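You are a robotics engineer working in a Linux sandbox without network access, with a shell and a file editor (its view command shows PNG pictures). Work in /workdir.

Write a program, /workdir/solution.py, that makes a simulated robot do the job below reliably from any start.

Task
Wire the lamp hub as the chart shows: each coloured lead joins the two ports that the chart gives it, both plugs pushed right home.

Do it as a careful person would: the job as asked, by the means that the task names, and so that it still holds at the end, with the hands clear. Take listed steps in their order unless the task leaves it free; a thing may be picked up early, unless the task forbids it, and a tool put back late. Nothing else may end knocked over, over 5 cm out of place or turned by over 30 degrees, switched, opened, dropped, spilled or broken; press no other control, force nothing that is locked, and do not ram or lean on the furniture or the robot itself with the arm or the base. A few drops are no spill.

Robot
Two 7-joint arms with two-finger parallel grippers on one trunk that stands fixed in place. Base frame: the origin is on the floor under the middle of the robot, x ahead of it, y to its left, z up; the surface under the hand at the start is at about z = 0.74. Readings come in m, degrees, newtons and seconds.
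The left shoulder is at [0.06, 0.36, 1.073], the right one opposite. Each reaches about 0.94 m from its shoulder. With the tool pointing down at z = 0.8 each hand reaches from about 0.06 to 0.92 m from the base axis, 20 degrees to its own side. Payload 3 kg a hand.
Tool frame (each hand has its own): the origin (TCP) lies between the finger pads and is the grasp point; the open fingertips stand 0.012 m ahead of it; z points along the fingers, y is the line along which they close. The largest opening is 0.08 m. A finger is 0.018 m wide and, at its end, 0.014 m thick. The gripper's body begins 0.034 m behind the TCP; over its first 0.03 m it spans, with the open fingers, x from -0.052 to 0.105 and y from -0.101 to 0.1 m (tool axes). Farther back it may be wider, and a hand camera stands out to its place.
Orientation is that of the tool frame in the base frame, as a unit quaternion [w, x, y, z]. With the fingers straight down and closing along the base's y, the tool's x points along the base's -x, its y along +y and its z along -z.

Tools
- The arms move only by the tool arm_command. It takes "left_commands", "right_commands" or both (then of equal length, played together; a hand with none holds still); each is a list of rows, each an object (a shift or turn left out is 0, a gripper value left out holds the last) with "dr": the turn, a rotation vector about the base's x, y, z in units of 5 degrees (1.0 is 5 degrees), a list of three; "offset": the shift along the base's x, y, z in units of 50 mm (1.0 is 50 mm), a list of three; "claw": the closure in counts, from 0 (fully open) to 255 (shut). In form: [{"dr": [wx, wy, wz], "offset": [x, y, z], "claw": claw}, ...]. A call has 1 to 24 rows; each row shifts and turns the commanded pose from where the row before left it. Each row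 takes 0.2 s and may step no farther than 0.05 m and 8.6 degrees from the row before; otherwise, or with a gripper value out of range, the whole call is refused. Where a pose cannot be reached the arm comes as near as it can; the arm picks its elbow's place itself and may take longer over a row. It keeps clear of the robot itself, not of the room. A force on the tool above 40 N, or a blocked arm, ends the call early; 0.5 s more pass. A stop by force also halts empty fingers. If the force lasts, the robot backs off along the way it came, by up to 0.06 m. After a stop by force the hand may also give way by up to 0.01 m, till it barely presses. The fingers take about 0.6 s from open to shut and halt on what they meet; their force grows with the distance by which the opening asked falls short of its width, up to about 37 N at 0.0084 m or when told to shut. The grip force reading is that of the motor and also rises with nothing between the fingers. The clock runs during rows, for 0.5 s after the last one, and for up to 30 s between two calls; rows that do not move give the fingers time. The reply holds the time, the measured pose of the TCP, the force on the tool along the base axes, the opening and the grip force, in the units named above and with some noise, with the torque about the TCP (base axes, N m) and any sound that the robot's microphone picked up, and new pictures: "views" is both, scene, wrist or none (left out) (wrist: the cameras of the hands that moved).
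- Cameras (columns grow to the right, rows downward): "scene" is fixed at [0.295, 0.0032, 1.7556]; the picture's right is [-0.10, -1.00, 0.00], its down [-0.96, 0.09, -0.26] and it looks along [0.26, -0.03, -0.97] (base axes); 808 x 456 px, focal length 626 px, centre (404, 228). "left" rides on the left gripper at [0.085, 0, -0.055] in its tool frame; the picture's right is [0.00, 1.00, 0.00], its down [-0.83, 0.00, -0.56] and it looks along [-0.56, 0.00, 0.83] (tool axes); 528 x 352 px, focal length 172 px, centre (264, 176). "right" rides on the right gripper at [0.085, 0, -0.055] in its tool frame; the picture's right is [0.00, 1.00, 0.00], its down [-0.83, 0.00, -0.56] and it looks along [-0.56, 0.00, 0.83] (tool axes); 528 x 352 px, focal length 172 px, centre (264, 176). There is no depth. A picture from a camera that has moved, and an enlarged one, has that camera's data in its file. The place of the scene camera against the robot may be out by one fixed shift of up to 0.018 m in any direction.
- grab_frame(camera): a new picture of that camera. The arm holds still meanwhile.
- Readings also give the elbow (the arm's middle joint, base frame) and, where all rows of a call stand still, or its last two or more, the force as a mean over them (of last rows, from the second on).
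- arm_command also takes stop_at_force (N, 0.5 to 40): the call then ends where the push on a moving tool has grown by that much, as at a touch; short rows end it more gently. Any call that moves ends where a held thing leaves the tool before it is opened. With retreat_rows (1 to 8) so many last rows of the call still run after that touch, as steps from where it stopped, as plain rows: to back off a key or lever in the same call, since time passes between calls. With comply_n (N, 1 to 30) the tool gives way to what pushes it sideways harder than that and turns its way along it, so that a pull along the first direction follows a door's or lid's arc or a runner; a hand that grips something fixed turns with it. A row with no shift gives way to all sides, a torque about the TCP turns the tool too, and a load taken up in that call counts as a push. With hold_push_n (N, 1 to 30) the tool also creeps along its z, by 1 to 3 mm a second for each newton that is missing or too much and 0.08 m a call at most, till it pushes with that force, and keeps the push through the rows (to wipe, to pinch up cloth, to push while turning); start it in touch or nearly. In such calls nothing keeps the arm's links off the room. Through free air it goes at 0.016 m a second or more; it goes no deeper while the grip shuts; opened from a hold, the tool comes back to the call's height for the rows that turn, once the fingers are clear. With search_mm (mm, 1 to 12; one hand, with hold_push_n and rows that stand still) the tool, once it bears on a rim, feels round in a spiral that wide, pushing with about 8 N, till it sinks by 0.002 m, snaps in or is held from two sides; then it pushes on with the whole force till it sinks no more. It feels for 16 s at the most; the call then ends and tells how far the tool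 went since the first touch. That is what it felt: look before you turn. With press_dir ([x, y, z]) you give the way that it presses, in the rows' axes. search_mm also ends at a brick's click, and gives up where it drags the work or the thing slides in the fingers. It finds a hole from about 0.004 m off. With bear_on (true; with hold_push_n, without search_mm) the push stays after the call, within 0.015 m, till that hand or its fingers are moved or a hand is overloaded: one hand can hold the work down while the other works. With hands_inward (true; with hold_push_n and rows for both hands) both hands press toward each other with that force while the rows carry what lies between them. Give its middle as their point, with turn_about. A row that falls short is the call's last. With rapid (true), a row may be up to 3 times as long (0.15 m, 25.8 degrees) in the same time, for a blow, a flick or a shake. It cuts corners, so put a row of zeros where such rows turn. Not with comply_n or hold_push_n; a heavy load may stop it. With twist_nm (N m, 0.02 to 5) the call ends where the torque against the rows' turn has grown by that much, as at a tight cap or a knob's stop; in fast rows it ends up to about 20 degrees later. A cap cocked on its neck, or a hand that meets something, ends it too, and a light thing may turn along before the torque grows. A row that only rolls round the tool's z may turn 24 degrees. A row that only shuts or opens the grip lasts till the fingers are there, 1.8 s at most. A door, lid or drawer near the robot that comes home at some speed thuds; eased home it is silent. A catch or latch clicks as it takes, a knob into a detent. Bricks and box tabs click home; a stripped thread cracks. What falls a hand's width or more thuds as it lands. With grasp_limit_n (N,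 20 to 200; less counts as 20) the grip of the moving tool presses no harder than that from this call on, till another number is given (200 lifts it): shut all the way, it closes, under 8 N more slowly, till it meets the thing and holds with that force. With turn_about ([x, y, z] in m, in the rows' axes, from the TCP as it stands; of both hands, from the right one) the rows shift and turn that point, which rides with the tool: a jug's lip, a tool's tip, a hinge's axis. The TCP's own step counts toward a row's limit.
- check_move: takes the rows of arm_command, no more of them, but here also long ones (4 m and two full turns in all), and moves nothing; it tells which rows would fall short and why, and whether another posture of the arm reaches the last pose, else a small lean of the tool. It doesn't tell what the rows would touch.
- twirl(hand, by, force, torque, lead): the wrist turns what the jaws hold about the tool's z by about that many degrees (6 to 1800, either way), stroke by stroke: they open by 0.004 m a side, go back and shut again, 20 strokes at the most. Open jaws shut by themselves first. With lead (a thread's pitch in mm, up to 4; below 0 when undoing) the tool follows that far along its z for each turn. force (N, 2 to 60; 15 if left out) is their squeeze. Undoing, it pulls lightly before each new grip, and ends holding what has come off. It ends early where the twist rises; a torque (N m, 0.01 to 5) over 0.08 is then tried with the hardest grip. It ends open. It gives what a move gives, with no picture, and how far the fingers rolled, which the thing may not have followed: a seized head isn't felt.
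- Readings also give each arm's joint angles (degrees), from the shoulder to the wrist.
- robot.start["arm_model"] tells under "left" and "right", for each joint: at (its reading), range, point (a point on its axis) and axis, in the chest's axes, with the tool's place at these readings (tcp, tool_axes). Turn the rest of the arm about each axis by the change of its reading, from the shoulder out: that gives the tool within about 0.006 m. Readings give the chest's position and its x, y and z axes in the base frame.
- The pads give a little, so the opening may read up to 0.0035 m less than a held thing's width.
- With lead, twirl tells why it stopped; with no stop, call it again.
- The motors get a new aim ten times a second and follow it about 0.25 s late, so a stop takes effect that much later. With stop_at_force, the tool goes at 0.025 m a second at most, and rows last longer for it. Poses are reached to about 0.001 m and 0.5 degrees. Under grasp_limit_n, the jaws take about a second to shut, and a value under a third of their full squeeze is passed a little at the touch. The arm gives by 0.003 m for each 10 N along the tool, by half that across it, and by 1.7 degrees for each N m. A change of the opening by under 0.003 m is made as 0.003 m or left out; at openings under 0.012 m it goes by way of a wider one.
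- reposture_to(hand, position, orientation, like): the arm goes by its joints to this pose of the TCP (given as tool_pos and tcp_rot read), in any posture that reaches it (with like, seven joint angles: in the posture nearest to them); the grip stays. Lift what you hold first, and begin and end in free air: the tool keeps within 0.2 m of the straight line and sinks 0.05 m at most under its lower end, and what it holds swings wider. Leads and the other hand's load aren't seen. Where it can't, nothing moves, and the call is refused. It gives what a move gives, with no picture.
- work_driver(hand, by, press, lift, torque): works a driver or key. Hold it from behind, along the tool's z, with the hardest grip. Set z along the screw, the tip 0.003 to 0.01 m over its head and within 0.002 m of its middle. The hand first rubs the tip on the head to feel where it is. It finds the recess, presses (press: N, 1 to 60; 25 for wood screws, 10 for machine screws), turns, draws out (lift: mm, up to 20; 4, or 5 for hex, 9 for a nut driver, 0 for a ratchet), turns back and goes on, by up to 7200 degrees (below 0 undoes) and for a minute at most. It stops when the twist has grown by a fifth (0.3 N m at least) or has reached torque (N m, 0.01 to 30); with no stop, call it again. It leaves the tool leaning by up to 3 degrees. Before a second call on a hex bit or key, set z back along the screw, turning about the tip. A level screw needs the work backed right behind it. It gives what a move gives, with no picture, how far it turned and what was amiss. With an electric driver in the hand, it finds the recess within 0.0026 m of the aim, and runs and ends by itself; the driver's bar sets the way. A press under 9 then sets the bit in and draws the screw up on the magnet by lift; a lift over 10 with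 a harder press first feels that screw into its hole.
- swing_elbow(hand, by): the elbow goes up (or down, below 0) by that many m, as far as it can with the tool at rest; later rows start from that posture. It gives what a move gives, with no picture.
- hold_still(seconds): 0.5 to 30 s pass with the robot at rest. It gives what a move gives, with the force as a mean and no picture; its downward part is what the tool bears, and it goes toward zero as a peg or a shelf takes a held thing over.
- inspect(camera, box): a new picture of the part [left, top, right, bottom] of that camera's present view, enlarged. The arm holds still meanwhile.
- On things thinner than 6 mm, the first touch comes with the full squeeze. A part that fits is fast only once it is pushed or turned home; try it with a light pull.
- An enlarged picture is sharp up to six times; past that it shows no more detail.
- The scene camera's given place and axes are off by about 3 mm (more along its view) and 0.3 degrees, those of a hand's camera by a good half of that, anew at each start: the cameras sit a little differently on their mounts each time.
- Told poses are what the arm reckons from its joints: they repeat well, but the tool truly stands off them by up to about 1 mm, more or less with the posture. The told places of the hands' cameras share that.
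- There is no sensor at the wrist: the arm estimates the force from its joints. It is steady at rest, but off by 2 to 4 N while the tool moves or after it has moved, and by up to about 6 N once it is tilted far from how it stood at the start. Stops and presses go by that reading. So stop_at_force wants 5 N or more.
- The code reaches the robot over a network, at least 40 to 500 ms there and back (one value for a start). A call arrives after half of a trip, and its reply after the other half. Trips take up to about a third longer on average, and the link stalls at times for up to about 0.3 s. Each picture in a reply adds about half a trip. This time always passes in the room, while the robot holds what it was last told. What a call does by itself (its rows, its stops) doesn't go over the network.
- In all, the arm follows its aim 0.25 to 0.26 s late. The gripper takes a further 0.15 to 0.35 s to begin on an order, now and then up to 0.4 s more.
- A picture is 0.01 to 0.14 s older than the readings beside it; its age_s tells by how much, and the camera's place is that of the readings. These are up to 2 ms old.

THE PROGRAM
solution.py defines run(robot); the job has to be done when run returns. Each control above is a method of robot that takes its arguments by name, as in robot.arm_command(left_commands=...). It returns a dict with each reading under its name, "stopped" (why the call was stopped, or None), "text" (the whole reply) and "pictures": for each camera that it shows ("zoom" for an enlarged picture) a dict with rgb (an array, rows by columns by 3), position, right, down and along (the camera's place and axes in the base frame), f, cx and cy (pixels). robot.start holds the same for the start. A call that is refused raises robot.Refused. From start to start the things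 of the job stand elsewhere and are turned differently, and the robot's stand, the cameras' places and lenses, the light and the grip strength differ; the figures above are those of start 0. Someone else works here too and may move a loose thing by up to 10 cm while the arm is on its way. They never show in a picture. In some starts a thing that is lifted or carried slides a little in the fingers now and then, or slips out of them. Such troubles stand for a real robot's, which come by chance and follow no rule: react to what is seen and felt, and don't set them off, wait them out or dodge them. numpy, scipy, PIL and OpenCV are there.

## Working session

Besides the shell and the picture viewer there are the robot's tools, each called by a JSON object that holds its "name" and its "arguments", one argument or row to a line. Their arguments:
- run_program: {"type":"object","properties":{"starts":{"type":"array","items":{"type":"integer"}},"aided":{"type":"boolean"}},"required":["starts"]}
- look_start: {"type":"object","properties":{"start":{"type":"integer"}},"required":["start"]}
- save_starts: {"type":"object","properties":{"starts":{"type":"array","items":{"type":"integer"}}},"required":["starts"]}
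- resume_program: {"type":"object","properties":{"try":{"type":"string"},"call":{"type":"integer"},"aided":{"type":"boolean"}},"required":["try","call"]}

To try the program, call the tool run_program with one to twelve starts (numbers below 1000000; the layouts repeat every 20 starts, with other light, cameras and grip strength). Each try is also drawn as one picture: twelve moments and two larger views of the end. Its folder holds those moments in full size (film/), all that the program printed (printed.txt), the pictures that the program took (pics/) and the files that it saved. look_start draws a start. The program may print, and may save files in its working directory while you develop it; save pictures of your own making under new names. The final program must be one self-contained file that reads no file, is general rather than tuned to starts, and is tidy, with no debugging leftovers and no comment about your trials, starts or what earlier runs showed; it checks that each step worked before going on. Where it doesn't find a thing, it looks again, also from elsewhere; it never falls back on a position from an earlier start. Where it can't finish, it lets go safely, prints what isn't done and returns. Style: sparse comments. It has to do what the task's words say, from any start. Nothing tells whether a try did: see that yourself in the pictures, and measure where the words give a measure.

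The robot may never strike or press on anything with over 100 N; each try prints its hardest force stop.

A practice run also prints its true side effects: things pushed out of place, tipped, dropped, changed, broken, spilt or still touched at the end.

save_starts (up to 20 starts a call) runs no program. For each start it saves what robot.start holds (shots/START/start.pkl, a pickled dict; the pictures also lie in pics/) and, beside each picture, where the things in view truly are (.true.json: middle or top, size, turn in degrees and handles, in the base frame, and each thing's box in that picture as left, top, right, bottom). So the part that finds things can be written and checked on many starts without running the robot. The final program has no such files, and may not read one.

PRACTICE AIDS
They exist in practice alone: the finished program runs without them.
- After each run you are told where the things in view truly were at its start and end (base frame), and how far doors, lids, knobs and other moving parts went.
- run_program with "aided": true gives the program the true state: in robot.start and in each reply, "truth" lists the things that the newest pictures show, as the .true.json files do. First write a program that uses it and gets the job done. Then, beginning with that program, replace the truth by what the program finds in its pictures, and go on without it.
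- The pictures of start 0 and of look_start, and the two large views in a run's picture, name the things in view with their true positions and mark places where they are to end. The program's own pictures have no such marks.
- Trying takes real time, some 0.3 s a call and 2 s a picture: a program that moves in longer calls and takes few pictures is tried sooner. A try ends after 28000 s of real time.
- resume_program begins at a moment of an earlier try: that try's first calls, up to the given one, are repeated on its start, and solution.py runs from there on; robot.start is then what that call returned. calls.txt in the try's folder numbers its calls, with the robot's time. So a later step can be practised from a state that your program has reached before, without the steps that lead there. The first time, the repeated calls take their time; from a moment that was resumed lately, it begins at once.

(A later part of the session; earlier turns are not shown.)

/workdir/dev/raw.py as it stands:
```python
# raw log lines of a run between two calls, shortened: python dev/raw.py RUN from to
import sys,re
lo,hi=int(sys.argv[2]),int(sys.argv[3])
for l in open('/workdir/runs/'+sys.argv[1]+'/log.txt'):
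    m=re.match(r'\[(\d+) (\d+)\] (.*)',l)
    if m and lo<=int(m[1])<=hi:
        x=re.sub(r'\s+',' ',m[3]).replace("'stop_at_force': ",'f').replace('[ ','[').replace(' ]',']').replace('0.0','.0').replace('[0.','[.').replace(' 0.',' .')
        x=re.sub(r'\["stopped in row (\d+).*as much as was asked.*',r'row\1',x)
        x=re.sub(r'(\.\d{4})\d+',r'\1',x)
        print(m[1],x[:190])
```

```bash
cd /workdir; python dev/raw.py 012_start126 596 693 | grep -av "unwound\|last look\|hub at\|loose" | awk 'NR<=200' | grep -av '> left  *at\|> left at' | cut -c1-170 | awk '!/^(61[4-9]|62[0-9]) >/' | head -90
```

```text
596  > right {f10} at [.5296 .0727 .815] F [-1.1 .8 -0.1] w .0 
598  > right {f9} at [.5286 .073 .7787] F [-0.2 -0.2 .8] w .0 
599  > right at [.5285 .0731 .7789] F [-0.1 -0.2 .9] w .021 
600  > right {f10} at [.5287 .0739 .765] F [1.2 -1.1 -0.2] w .021 
601  > right at [.5288 .0739 .7651] F [1.4 -1.1 -0.2] w .0101 
601 gripped .0101 Load(colour='blue', middle=([-.0024, .0012, .0059]), axis=([-0.952 , -.0102, .3061]), kind='firm') z -.0001
602  > right {f8} at [.5081 .0956 .8502] F [-0.5 1.3 -0.4] w .0101 
603  > right {f8} at [.5963 -.0784 .8512] F [-0.2 1.1 .5] w .0101 
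604  > right {f8} at [.6321 -.0779 .8163] F [.1 .8 2.5] w .0101 
607  > left {f7} at [.7038 .1951 .8291] F [1.6 -0.6 1.3] w .014 STOP row8
608  > left {'hold_push_n': 25, 'press_dir': [0, 0, -1], 'bear_on': True} at [.7039 .1949 .8289] F [-5.2 .8 24.2] w .014 
608 holding at .1056 [.7039 .1949 .8289] [-5.2 .8 24.2]
609  > right {f12} at [.6419 -.0775 .7912] F [1.2 -1. 2.1] w .0101 
610 in hand [-4.7072 -0.1657 -0.7731 .7002 -17.1108] share 1.00 SLID w .0101
611  > right {f12} at [.645 -.0778 .7918] F [1.3 -0.6 .1] w .0101 
612  > right {f8} at [.6511 -.0767 .7927] F [1.7 -1.5 -0.2] w .0101 STOP row4
612 entered gap 18.6 force [1.7 -1.5 -0.2] 
613  > right {'hold_push_n': 10, 'search_mm': 4, 'press_dir': [.9998, .0186, -.0]} at [.6597 -.073 .7916] F [-4.2 -1.2 -1.4] w .0098 ['the right tool went since the first
613 searched gap 9.9 force [-4.2 -1.2 -1.4] 
614  > right at [.6597 -.0731 .7916] F [-7.5 -1.4 -1.] w .0098 
615  > right at [.6607 -.073 .7908] F [-8.9 -0.7 -1.2] w .0098 
616  > right at [.6611 -.0728 .7905] F [-11.2 -2.3 -1.9] w .0098 
617  > right at [.6617 -.0731 .7897] F [-11.3 -0.4 -2.] w .0098 
618  > right at [.6633 -.073 .7887] F [-13. -1. -2.2] w .0102 
619  > right at [.6637 -.0732 .7884] F [-12.3 -0.2 -2.2] w .0102 
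620  > right at [.6654 -.073 .7873] F [-11.8 -1.5 -3.4] w .0102 
621  > right at [.667 -.0732 .7867] F [-10.7 -0.5 -3.8] w .0103 
622  > right at [.6683 -.0733 .7862] F [-9.8 -0.4 -3.4] w .0103 
623  > right at [.6694 -.0734 .7858] F [-9.3 -0.4 -3.] w .0102 
624  > right at [.6711 -.0734 .7859] F [-9.3 .6 -2.2] w .0103 
625  > right at [.6724 -.0734 .7857] F [-8. .5 -1.9] w .0103 
626  > right at [.6724 -.0734 .7857] F [-14.1 -2.3 1.4] w .0102 
627  > right at [.6725 -.0734 .7857] F [-15.4 -1.6 -0.6] w .0102 
628  > right at [.6726 -.0734 .7857] F [-18.4 -1.8 .2] w .0102 
629  > right at [.6726 -.0734 .7857] F [-20.7 -1.8 .6] w .0102 
630  > right at [.6727 -.0734 .7858] F [-23.3 -1.8 1.2] w .0102 
631  > right at [.6728 -.0734 .7858] F [-25.1 -1.5 .8] w .0102 
632  > right at [.6729 -.0734 .7859] F [-32.2 -3.5 4.3] w .0102 
632 push right 10 9.9/8,-1,-1 8.9/9,-1,-1 8.5/11,-2,-2 7.9/11,-0,-2 6.3/13,-1,-2 5.9/12,-0,-2 4.2/12,-2,-3 2.6/11,-0,-4 1.3/10,-0,-3 .2/9,-0,-3 -1.5/9,1,-2 -2.8/8,0,-2 -2
633  > right at [.6729 -.0739 .7866] F [-4. 2.2 -1.] w .0103 
634  > right at [.6729 -.0743 .7866] F [2.6 .8 .9] w .0203 
635  > right at [.6756 -.0752 .8465] F [.5 .1 .5] w .0203 
636  > right at [.7249 -.0735 .8514] F [-0.3 1.2 1.7] w .0203 
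637 seated right 10 blue gap 5.70 aside 3.39 score .27 share .10 
638  > right at [.7253 -0.114 .8508] F [-0.3 1.3 1.8] w .0203 
639 seated right 10 blue gap 4.61 aside .90 score .39 share .17 
640 SETBACK the blue plug did not stay in its port
642  > right at [.61 -.081 .9705] F [.7 1. 2.1] w .0 
645 MOVE blue (-155, 22, -42) right port 10 cost 2.6
647  > right at [.661 .0036 .8514] F [.5 -1.3 .5] w .0 
649  > right at [.6622 -.096 .8502] F [.4 -0.9 -0.4] w .0 
651  > right at [.7164 -.0458 .8509] F [-0.3 -2. 1.4] w .0 
652 study blue rough [.667 -.066 .7562 -42. .] fit [.6645 -.0706 .7581 -38.6306 9.4064]
652 grasp Grasp(position=([.6332, -.0478, .7656]), yaw=(-21.1235), pitch=(15.0), opening=(.0189), kind='cord') cost 34.8 cord 14 d .024
653  > right at [.6336 -.0471 .8453] F [1.1 -1.3 .7] w .0 
654  > right {f10} at [.6337 -.048 .8162] F [-1.4 -2.1 1.5] w .0 
655  > right {f9} at [.6325 -.049 .7795] F [.4 -0.4 -0.2] w .0 
656  > right at [.6325 -.0491 .7794] F [.3 -0.4 -0.2] w .019 
657  > right {f10} at [.6325 -.0486 .7656] F [-2. .1 .7] w .019 
658  > right at [.6324 -.0486 .7657] F [-2. .2 .6] w .0026 
658 gripped .0026 Load(colour='blue', middle=([-.0345, -.0089, .017]), axis=([-0.9518, -0.2942, .0863]), kind='cord') z .0001
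658 drag [-104.1392 17.7938 -0.]
659  > right {f8} at [.5482 -.0345 .7712] F [.1 -0.2 1.5] w .0026 STOP row11
660  > right at [.5482 -.0348 .7712] F [-0.1 -0.4 1.5] w .0194 
661  > right at [.5485 -.0348 .8447] F [1.9 -1.2 -0.8] w .0196 
662  > right at [.5087 -0.1144 1.0011] F [-3.2 .7 -0.1] w .0 
666 MOVE blue (-164, 107, -81) right port 10 cost 2.7
668  > right at [.5903 .0019 .8505] F [.2 -1.1 2.4] w .0 
670  > right at [.5918 -.0982 .8509] F [-1.1 -1.7 .8] w .0 
672  > right at [.6467 -.0473 .8511] F [-2. -1.3 -0.7] w .0 
673 study blue rough [.5805 -.0767 .7562 -81.3333 .] fit [.577 -.0816 .7574 -79.1232 -7.3128]
673 grasp Grasp(position=([.5614, -.0325, .7637]), yaw=(-48.2306), pitch=(.0), opening=(.0165), kind='cord') cost 58.8 cord 14 d .111
674  > right at [.5617 -.032 .8465] F [-0.9 . .5] w .0 
675  > right {f10} at [.5621 -.0315 .8142] F [.4 .3 .9] w .0 
676  > right {f9} at [.5602 -.0341 .7776] F [2.6 -1. .] w .0 
677  > right at [.5602 -.034 .7776] F [2.5 -1. -0.2] w .017 
678  > right {f10} at [.5602 -.0338 .7638] F [.1 .4 .6] w .017 
679  > right at [.5602 -.0338 .7639] F [.2 .5 .4] w .0032 
679 gripped .0032 Load(colour='blue', middle=([-.0468, -.0195, .0063]), axis=([-0.8495, -0.5125, .1252]), kind='cord') z .0002
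679 drag [-54.8341 98.1954 -0.]
680  > right {f8} at [.5347 .0157 .7725] F [3.2 .1 1.5] w .0032 STOP row8
681  > right at [.5355 .0158 .7736] F [.3 .5 -0.1] w .02 
682  > right at [.5353 .0144 .8436] F [11. -0.2 -5.5] w .0204 
682 NOTE hooked [11. -0.2 -5.5]
683  > right at [.5471 .0155 .8588] F [.8 1.3 -1.7] w .0199 
684  > right at [.5403 -.0166 .8988] F [-0.9 -1.9 .2] w .0 STOP ['stopped in row 4 (right hand): the force on the tool passed its limit at 41 N (the readings are from aft
684 SETBACK the right hand was stopped: stopped in row 4 (right hand): the force on the tool passed its limit at 41 N (the readings are from after the stop); the commande
685  > right at [.6076 -.0808 .9686] F [. .6 -0.2] w .0 
690  > right at [.5904 -0.1121 .9709] F [-1.6 -1. .2] w .0 
693 MOVE blue (-95, 97, -27) right port 10 cost 1.2
```

```bash
cd /workdir && wc -l src/* && cat src/1_vision.py
```

```text
  420 src/1_vision.py
  248 src/2_arms.py
  152 src/3_plan.py
  553 src/4_job.py
 1373 total
"""Wire the lamp hub: read the chart, find ports and plugs with the hand cameras, push each plug home."""
import contextlib
import itertools
from collections import Counter
from dataclasses import dataclass

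import cv2
import numpy as np
from scipy import ndimage
from scipy.optimize import least_squares
from scipy.signal import find_peaks
from scipy.spatial.transform import Rotation

# Hue in degrees and least saturation of each lead, after balancing on the grey mat.
HUES = {'red': (1, 0.38), 'orange': (19, 0.50), 'yellow': (47, 0.53),
        'green': (131, 0.28), 'blue': (225, 0.35), 'purple': (272, 0.30)}
COLOURS = list(HUES) + ['white']
BARE, HIDDEN = -1, -2

# The plug: pin, barrel and strain relief, then the cord.
PIN, BARREL, RELIEF = 0.014, 0.0276, 0.010
RADIUS = 0.0055
UP = np.array([0.0, 0.0, 1.0])


def unit(v):
    return v / np.maximum(np.linalg.norm(v, axis=-1, keepdims=True), 1e-12)


def wrap(degrees):
    return (degrees + 180.0) % 360.0 - 180.0


def heading(yaw, pitch=0.0):
    yaw, pitch = np.broadcast_arrays(np.radians(yaw), np.radians(pitch))
    return np.stack([np.cos(yaw) * np.cos(pitch), np.sin(yaw) * np.cos(pitch), np.sin(pitch)], -1)


def angles(direction):
    x, y, z = unit(direction)
    return np.degrees(np.arctan2(y, x)), np.degrees(np.arcsin(z))


def grid(*axes):
    return np.stack(np.meshgrid(*axes, indexing='ij'), -1).reshape(-1, len(axes))


def disc(radius):
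    size = 2 * max(1, int(round(radius))) + 1
    return cv2.getStructuringElement(cv2.MORPH_ELLIPSE, (size, size))


class View:
    """A picture with its camera, and the lead colour of each pixel."""

    def __init__(self, picture):
        self.picture = picture  #D
        self.rgb = picture['rgb'].astype(np.float32)
        self.eye = np.array(picture['position'], float)
        self.axes = np.array([picture['right'], picture['down'], picture['along']], float)
        self.focal = float(picture['f'])
        self.centre = np.array([picture['cx'], picture['cy']], float) - 0.5
        self.hidden = np.zeros(self.rgb.shape[:2], np.uint8)
        self.balanced = self.labels = None
        self.shows = lambda points: True

    def depth(self, points):
        return np.maximum((points - self.eye) @ self.axes[2], 1e-3)

    def project(self, points):
        return self.centre + self.focal * ((points - self.eye) @ self.axes[:2].T) / self.depth(points)[..., None]

    def rays(self, pixels):
        return unit((np.asarray(pixels) - self.centre) / self.focal @ self.axes[:2] + self.axes[2])

    def on_level(self, pixels, height):
        rays = self.rays(pixels)
        return self.eye + rays * ((height - self.eye[2]) / np.minimum(rays[..., 2:], -1e-3))

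    def hide(self, corners):
        """Mark what a convex body covers."""
        corners = corners[self.depth(corners) > 0.005]
        if len(corners) > 2:
            outline = cv2.convexHull(np.clip(self.project(corners), -3e4, 3e4).round().astype(np.int32))
            cv2.fillConvexPoly(self.hidden, outline, 1)

    def classify(self, grey, distance, warmth=1.035):
        """Label the pixels; distance is about how far the leads are from the camera."""
        self.balanced = cv2.GaussianBlur(self.rgb, (0, 0), 0.7) / (255.0 * np.float32(grey))
        hue, saturation, value = cv2.split(cv2.cvtColor(self.balanced, cv2.COLOR_RGB2HSV))
        gaps = np.stack([np.abs(wrap(hue - h)) for h, _ in HUES.values()])
        nearest = gaps.argmin(0)
        floor = np.array([s for _, s in HUES.values()])[nearest]
        vivid = (saturation > floor) & (gaps.min(0) < 22) & (saturation * value > 0.05)
        labels = np.where(vivid, nearest, BARE).astype(np.int8)

        # White is told from the mat by being warmer, and brighter than its surroundings in every channel.
        per_mm = self.focal / distance / 1000
        level = self.balanced.min(2)
        plain = (labels == BARE) & (self.hidden == 0)
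        if plain.any():
            near = ndimage.distance_transform_edt(~plain, return_distances=False, return_indices=True)
            scale = min(1.0, 0.5 / per_mm)
            small = cv2.resize(level[tuple(near)], None, fx=scale, fy=scale, interpolation=cv2.INTER_AREA)
            ground = cv2.medianBlur(np.clip(small * 230, 0, 255).astype(np.uint8), 2 * int(25 * per_mm * scale) + 1)
            ground = cv2.resize(ground.astype(np.float32) / 230, level.shape[::-1])
            soft = cv2.GaussianBlur(self.balanced, (0, 0), 1.0)
            warm = soft[..., 0] > warmth * soft[..., 2]
            white = plain & warm & (level > 1.15 * ground + 0.01) & (saturation < 0.3)
            white = cv2.morphologyEx(white.astype(np.uint8), cv2.MORPH_OPEN, np.ones((2, 2), np.uint8), anchor=(0, 0))
            labels[white > 0] = COLOURS.index('white')
        if per_mm > 2:
            for k in np.unique(labels[labels >= 0]):
                filled = cv2.morphologyEx((labels == k).astype(np.uint8), cv2.MORPH_CLOSE, disc(0.7 * per_mm))
                labels[(filled > 0) & (labels == BARE)] = k
        labels[self.hidden > 0] = HIDDEN
        self.labels = labels
        return self

    def lookup(self, image, pixels, outside):
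        at = np.round(pixels).astype(int)
        rows, columns = image.shape
        inside = (at[..., 0] >= 0) & (at[..., 0] < columns) & (at[..., 1] >= 0) & (at[..., 1] < rows)
        return np.where(inside, image[np.clip(at[..., 1], 0, rows - 1), np.clip(at[..., 0], 0, columns - 1)], outside)

    def label_at(self, points):
        return self.lookup(self.labels, self.project(points), HIDDEN)

    def strength(self, colour):
        """An image that steps down where a thing of this colour ends."""
        if colour == 'white':
            return self.balanced.mean(2)
        pure = cv2.cvtColor(np.float32([[[HUES[colour][0], 1, 1]]]), cv2.COLOR_HSV2RGB)[0, 0]
        return self.balanced @ unit(pure - pure.mean())


def mat_grey(view, level):
    """The colour cast of the mat, taken from the plain pixels beside the leads."""
    view.classify(np.ones(3), view.eye[2] - level)
    leads = np.isin(view.labels, [COLOURS.index(c) for c in ('red', 'green', 'orange', 'blue')]).astype(np.uint8)
    leads = cv2.morphologyEx(leads, cv2.MORPH_OPEN, np.ones((2, 2), np.uint8))
    beside = (cv2.dilate(leads, disc(14)) > cv2.dilate(leads, disc(4))) & (view.labels == BARE)
    beside &= view.rgb.mean(2) > 60
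    if beside.sum() < 200:
        return None
    grey = np.median(view.rgb[beside] / view.rgb[beside].mean(1, keepdims=True), 0)
    return grey / grey[1]


# A plug's pose is x, y, z of its barrel's middle, then the yaw and pitch of its pin.

def silhouette(poses, eye):
    """Points on the plug's outline as seen from eye, and the outward direction at each."""
    middle, axis = poses[..., None, :3], heading(poses[..., 3], poses[..., 4])[..., None, :]
    sight = unit(middle - eye)
    side = unit(np.cross(axis, sight))
    ahead = np.cross(sight, side)
    slant = np.sum(axis * sight, -1, keepdims=True)
    lift = np.cross(side, axis)
    lift = lift * np.where(np.sum(lift * ahead, -1, keepdims=True) < 0, -1.0, 1.0)

    half = BARREL / 2
    model = [(s, RADIUS, phi) for s in np.linspace(0.002 - half, half - 0.002, 6) for phi in (0, 180)]
    model += [(half - 0.0003, RADIUS - 0.0004, phi) for phi in (25, 42, 58, 74, 106, 122, 138, 155)]
    model += [(0.0003 - half, RADIUS - 0.00065, phi) for phi in (-18, -30, -150, -162)]
    model += [(-half - s, 0.004 - 0.00125 * s / RELIEF, phi) for s in (0.005, 0.007, 0.009) for phi in (0, 180)]
    s, r, phi = np.array(model).T[:, :, None]
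    cos, sin = np.cos(np.radians(phi)), np.sin(np.radians(phi))
    points = middle + s * axis + r * (cos * side + sin * lift)
    return points, unit(cos * side * np.maximum(np.abs(slant), 0.15) + sin * ahead)


def agreement(views, colour, poses, margin):
    """From 0 to 1: how well a plug at each pose explains the pictures."""
    own = COLOURS.index(colour)
    total, count = 0.0, 0.0
    for view in views:
        points, out = silhouette(poses, view.eye)
        inner, outer = view.label_at(points - margin * out), view.label_at(points + margin * out)
        seen = (inner != HIDDEN) & (outer != HIDDEN) & view.shows(points)
        total = total + (seen * ((inner == own) + 0.4 * ((inner >= 0) & (inner != own)) - (outer == own))).sum(-1)
        count = count + np.maximum(seen.sum(-1), 0.4 * seen.shape[-1])
    return total / count


def tail_sign(view, colour, poses):
    """From -1 to 1: whether the cord runs on behind each pose rather than ahead of it."""
    axis = heading(poses[:, 3])[:, None, None]
    steps = np.array([0.019, 0.022, 0.025, 0.028, 0.031])[:, None, None]
    across = np.linspace(-0.003, 0.003, 5)[:, None] * np.cross(UP, axis)
    behind, ahead = [(view.label_at(poses[:, None, None, :3] + sign * steps * axis + across)
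                      == COLOURS.index(colour)).any(2).mean(1) for sign in (-1, 1)]
    return behind - ahead


def spot_plugs(view, colour, level):
    """Rough poses of this colour's plugs, taken to lie at that level, as (score, pose), best first."""
    mask = (view.labels == COLOURS.index(colour)).astype(np.uint8)
    per_mm = view.focal / max(view.eye[2] - level, 0.05) / 1000
    thick = cv2.distanceTransform(cv2.morphologyEx(mask, cv2.MORPH_CLOSE, disc(0.8 * per_mm)), cv2.DIST_L2, 5)
    pixels = np.argwhere(thick > 1.2)[:, ::-1]
    if not len(pixels):
        return []
    points = view.on_level(pixels, level)
    scale = view.depth(points) / view.focal
    radius = thick[pixels[:, 1], pixels[:, 0]] * scale
    widest = cv2.dilate(thick, disc(6 * per_mm))[pixels[:, 1], pixels[:, 0]] * scale
    points = points[(radius > 0.003) & (widest < 0.0135) & (scale < 0.003)]
    points = np.unique(np.round(points[:, :2] / 0.002), axis=0)[:1500] * 0.002
    if not len(points):
        return []
    poses = np.array([[x, y, level, yaw, 0.0] for x, y in points for yaw in range(-180, 180, 12)])
    scores = 0.8 * agreement([view], colour, poses, 0.0025) + 0.2 * tail_sign(view, colour, poses)
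    found = []
    while scores.max() > 0.45 and len(found) < 4:
        best = poses[scores.argmax()]
        near = best + grid(*[np.linspace(-0.002, 0.002, 5)] * 2, [0.0], np.linspace(-8, 8, 5), [0.0])
        fine = agreement([view], colour, near, 0.0025) + agreement([view], colour, near, 0.0015)
        fine = 0.4 * fine + 0.2 * tail_sign(view, colour, near)
        found.append((fine.max(), near[fine > fine.max() - 0.015].mean(0)))
        offset = poses[:, :3] - best[:3]
        axis = heading(best[3])
        scores[(np.abs(offset @ axis) < 0.02) & (np.abs(offset @ np.cross(UP, axis)) < 0.008)] = 0
    return sorted(found, key=lambda item: -item[0])


def fit_plug(views, colour, expected, spread, offset=0.0):
    """Draw the outline onto the edges in the pictures, from offset beside the expected pose.

    Spread weighs how near it stays. Returns the pose and the share of the outline that found its edge."""
    own, pose = COLOURS.index(colour), expected + offset
    images = [view.strength(colour) for view in views]
    units, share = np.array([0.001, 0.001, 0.001, 2.0, 2.0]), 0.0
    for reach in (0.003, 0.002, 0.0012, 0.0008):
        marks, usable = [], 0
        for view, image in zip(views, images):
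            points, out = silhouette(pose, view.eye)
            scale = view.depth(pose[:3]) / view.focal
            at = view.project(points)
            normal = unit(view.project(points + 1e-4 * out) - at)
            steps = np.arange(-reach / scale - 1.5, reach / scale + 1.6, 0.5)
            line = at[:, None] + steps[:, None] * normal[:, None]
            profile = ndimage.map_coordinates(image, [line[..., 1], line[..., 0]], order=1, mode='nearest')
            fall = -ndimage.gaussian_filter1d(profile, 1.5, axis=1, order=1, mode='nearest')
            best = fall.argmax(1)
            labels = view.lookup(view.labels, line, HIDDEN)
            clear = (labels != HIDDEN).all(1) & view.shows(points)
            usable += clear.sum()
            peak = fall.max(1)
            good = clear & (labels == own).any(1) & (best > 0) & (best < len(steps) - 1)
            if good.sum() > 3:
                good &= peak > 0.25 * np.median(peak[good])
                marks.append((view, good, normal[good], line[np.arange(len(best)), best][good], scale))

        def misses(trial):
            return np.concatenate([np.sum((view.project(silhouette(trial, view.eye)[0][good]) - edge) * normal, 1) * scale
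                                   for view, good, normal, edge, scale in marks])

        def misfit(step):
            trial = pose + step * units
            miss = misses(trial) / (reach / 4)
            return np.r_[reach / 0.0008 * np.sign(miss) * np.sqrt(np.log1p(miss ** 2)), (trial - expected) / spread]

        if not marks:
            return pose, 0.0
        pose = pose + least_squares(misfit, np.zeros(5), max_nfev=25).x * units
        share = (np.abs(misses(pose)) < 0.0005).sum() / max(usable, 12)
    return pose, share


def triangulate_plug(views, colour, near, level):
    """The full pose of the plug that the views show nearest to that point, or None."""
    guesses = []
    for view in views:
        for _, seed in spot_plugs(view, colour, level):
            sight = seed[:3] - view.eye
            poses = np.array([np.r_[seed[:3] + sight * rise / sight[2] + slide * heading(seed[3]), seed[3] + turn, pitch]
                              for rise in np.arange(-0.004, 0.04, 0.002) for slide in (-0.003, 0.0, 0.003)
                              for turn in (0.0, 180.0) for pitch in range(-50, 51, 10)])
            scores = agreement(views, colour, poses, 0.002) + agreement(views, colour, poses, 0.001)
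            best = poses[scores.argmax()]
            guesses.append((scores.max() - 20 * max(np.linalg.norm(best[:2] - near[:2]) - 0.012, 0), best))
    for _, guess in sorted(guesses, key=lambda item: -item[0])[:2]:
        pose, share = fit_plug(views, colour, guess, [0.01, 0.01, 0.01, 30, 30])
        if share > 0.45 and agreement(views, colour, pose, 0.0012) > 0.5:
            pose[3] = wrap(pose[3])
            return pose
    return None


def carve(views, centre, floor, span=0.08):
    """The leads near centre, as the points that two of three views agree on, with a colour each."""
    side, heights = np.arange(-span, span, 0.0015), np.arange(-0.002, 0.048, 0.002)
    space = (grid(side, side, heights) + [centre[0], centre[1], floor]).reshape(-1, len(heights), 3)
    labels = np.sort([view.label_at(space) for view in views], 0)
    votes = (labels == labels[1]).sum(0) * (labels != BARE).all(0)
    points, colours = [], []
    for colour in range(len(COLOURS)):
        own = votes * (labels[1] == colour)
        best = (own == own.max(1, keepdims=True)) & (own >= 2)
        columns = np.flatnonzero(best.any(1))
        middle = (best[columns].cumsum(1) >= best[columns].sum(1, keepdims=True) / 2).argmax(1)
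        points.append(space[columns, middle])
        colours += [colour] * len(columns)
    return np.concatenate(points), np.array(colours)


def follow_cord(plug, points):
    """Places along the cord behind a plug, each with the direction toward the plug."""
    ahead = heading(plug[3], plug[4])
    place, path = plug[:3] - (BARREL / 2 + RELIEF) * ahead, []
    for _ in range(14):
        guess = place - 0.006 * ahead
        near = points[np.linalg.norm((points - guess) * [1, 1, 0.3], axis=1) < 0.0045]
        if len(near) >= 6:
            guess = guess + (near.mean(0) - guess) * [1, 1, 0.5]
            ahead = unit(ahead + unit(place - guess))
            path.append((guess, ahead))
        place = guess
    return path


def dark_spots(view):
    """Middles and widths, in pixels, of the small lone dark spots in a picture."""
    grey = cv2.GaussianBlur(view.rgb.mean(2), (0, 0), 0.8)
    dark = 1 - (grey + 1) / (cv2.morphologyEx(grey, cv2.MORPH_CLOSE, disc(view.focal / 40)) + 1)
    count, parts, stats, _ = cv2.connectedComponentsWithStats((dark > 0.2).astype(np.uint8))
    spots = []
    for k in range(1, count):
        left, top, width, height, area = stats[k]
        if not (5 < area and max(width, height) < view.focal / 18 and area > 0.5 * width * height):
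            continue
        box = np.s_[max(top - 3, 0):top + height + 3, max(left - 3, 0):left + width + 3]
        peak = dark[box].max()
        if peak < 0.3 or view.hidden[box].any() or dark[box].shape != (height + 6, width + 6):
            continue
        weight = np.maximum(dark[box] - 0.4 * peak, 0) * (parts[box] == k)
        if weight.any():
            row, column = ndimage.center_of_mass(weight)
            spots.append((left - 3 + column, top - 3 + row, (weight > 0).any(0).sum()))
    return np.array(spots).reshape(-1, 3)


def nearest_point(eyes, rays):
    across = np.eye(3) - rays[:, :, None] * rays[:, None, :]
    return np.linalg.solve(across.sum(0), np.einsum('nij,nj->i', across, eyes))


def find_holes(views, floor):
    """The port holes that several views agree on: dark spots of a pin's size in one level row."""
    spots = [dark_spots(view) for view in views]
    points = []
    for (a, view_a), (b, view_b) in itertools.combinations(enumerate(views), 2):
        for spot_a, spot_b in itertools.product(spots[a], spots[b]):
            rays = np.array([view_a.rays(spot_a[:2]), view_b.rays(spot_b[:2])])
            if rays[0] @ rays[1] > 0.985:
                continue
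            point = nearest_point(np.array([view_a.eye, view_b.eye]), rays)
            if not floor + 0.018 < point[2] < floor + 0.08:
                continue
            seen = []
            for view, found in zip(views, spots):
                if len(found):
                    scale = view.depth(point) / view.focal
                    miss = np.linalg.norm(found[:, :2] - view.project(point), axis=1) * scale
                    k = miss.argmin()
                    if miss[k] < 0.0011 and 0.0025 < found[k, 2] * scale < 0.0075:
                        seen.append((view.eye, view.rays(found[k, :2])))
            if len(seen) >= 2:
                points.append(np.r_[nearest_point(*map(np.array, zip(*seen))), len(seen)])
    kept = []
    for point in sorted(points, key=lambda p: -p[3]):
        if all(np.linalg.norm(point[:3] - other[:3]) > 0.004 for other in kept):
            kept.append(point)
    kept, row = np.array(kept).reshape(-1, 4), np.zeros((0, 4))
    for p, q in itertools.combinations(kept, 2):
        if np.linalg.norm(p[:2] - q[:2]) > 0.06 and abs(p[2] - q[2]) < 0.002:
            on_line = kept[np.linalg.norm(np.cross(kept[:, :3] - p[:3], unit(q[:3] - p[:3])), axis=1) < 0.002]
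            if (on_line[:, 3] - 1).sum() > (row[:, 3] - 1).sum():
                row = on_line
    return row[np.argsort(-row[:, 1]), :3]


def read_chart(view, places):
    """The colour that each port takes, or None; places tells how far left each port is.

    The chart draws the ports to scale in one row, so a line along that row crosses each coloured
    wire twice. The two ports left over take the white lead."""
    hue, saturation, value = cv2.split(cv2.cvtColor(view.balanced, cv2.COLOR_RGB2HSV))
    nearest = np.stack([np.abs(wrap(hue - h)) for h, _ in HUES.values()]).argmin(0)
    rows, columns = hue.shape
    across = np.arange(columns)
    choices = np.array(list(itertools.combinations(range(len(places)), 2 * len(HUES))))
    votes = Counter()
    for row, slope in itertools.product(range(rows), np.linspace(-0.06, 0.06, 7)):
        line = np.clip(np.round(row + slope * (across - columns / 2)).astype(int), 0, rows - 1), across
        peaks = find_peaks(ndimage.gaussian_filter1d(saturation[line], 1.0), height=0.25, prominence=0.17)[0]
        peaks = peaks[value[line][peaks] > 0.12]
        peaks = peaks[np.argsort(-view.rays(np.c_[peaks, line[0][peaks]])[:, 1])]
        colours = nearest[line][peaks]
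        if sorted(colours) != sorted(2 * list(range(len(HUES)))):
            continue
        misses = []
        for u in places[choices]:
            terms = np.c_[np.ones(len(u)), peaks, -peaks * u]
            misses.append(np.abs(terms @ np.linalg.lstsq(terms, u, rcond=None)[0] - u).max())
        if min(misses) < 0.008:
            takes = np.full(len(places), COLOURS.index('white'))
            takes[choices[np.argmin(misses)]] = colours
            votes[tuple(takes)] += 1
    if not votes or votes.most_common(1)[0][1] < max(3, 0.8 * sum(votes.values())):
        return None
    return [COLOURS[k] for k in votes.most_common(1)[0][0]]


def merged(holes, more):
    """Both lists of holes as one, from left to right."""
    fresh = np.linalg.norm(more[:, None] - holes, axis=-1).min(1, initial=1.0) > 0.012
    holes = np.r_[holes, more[fresh]]
    return holes[np.argsort(-holes[:, 1])]
```

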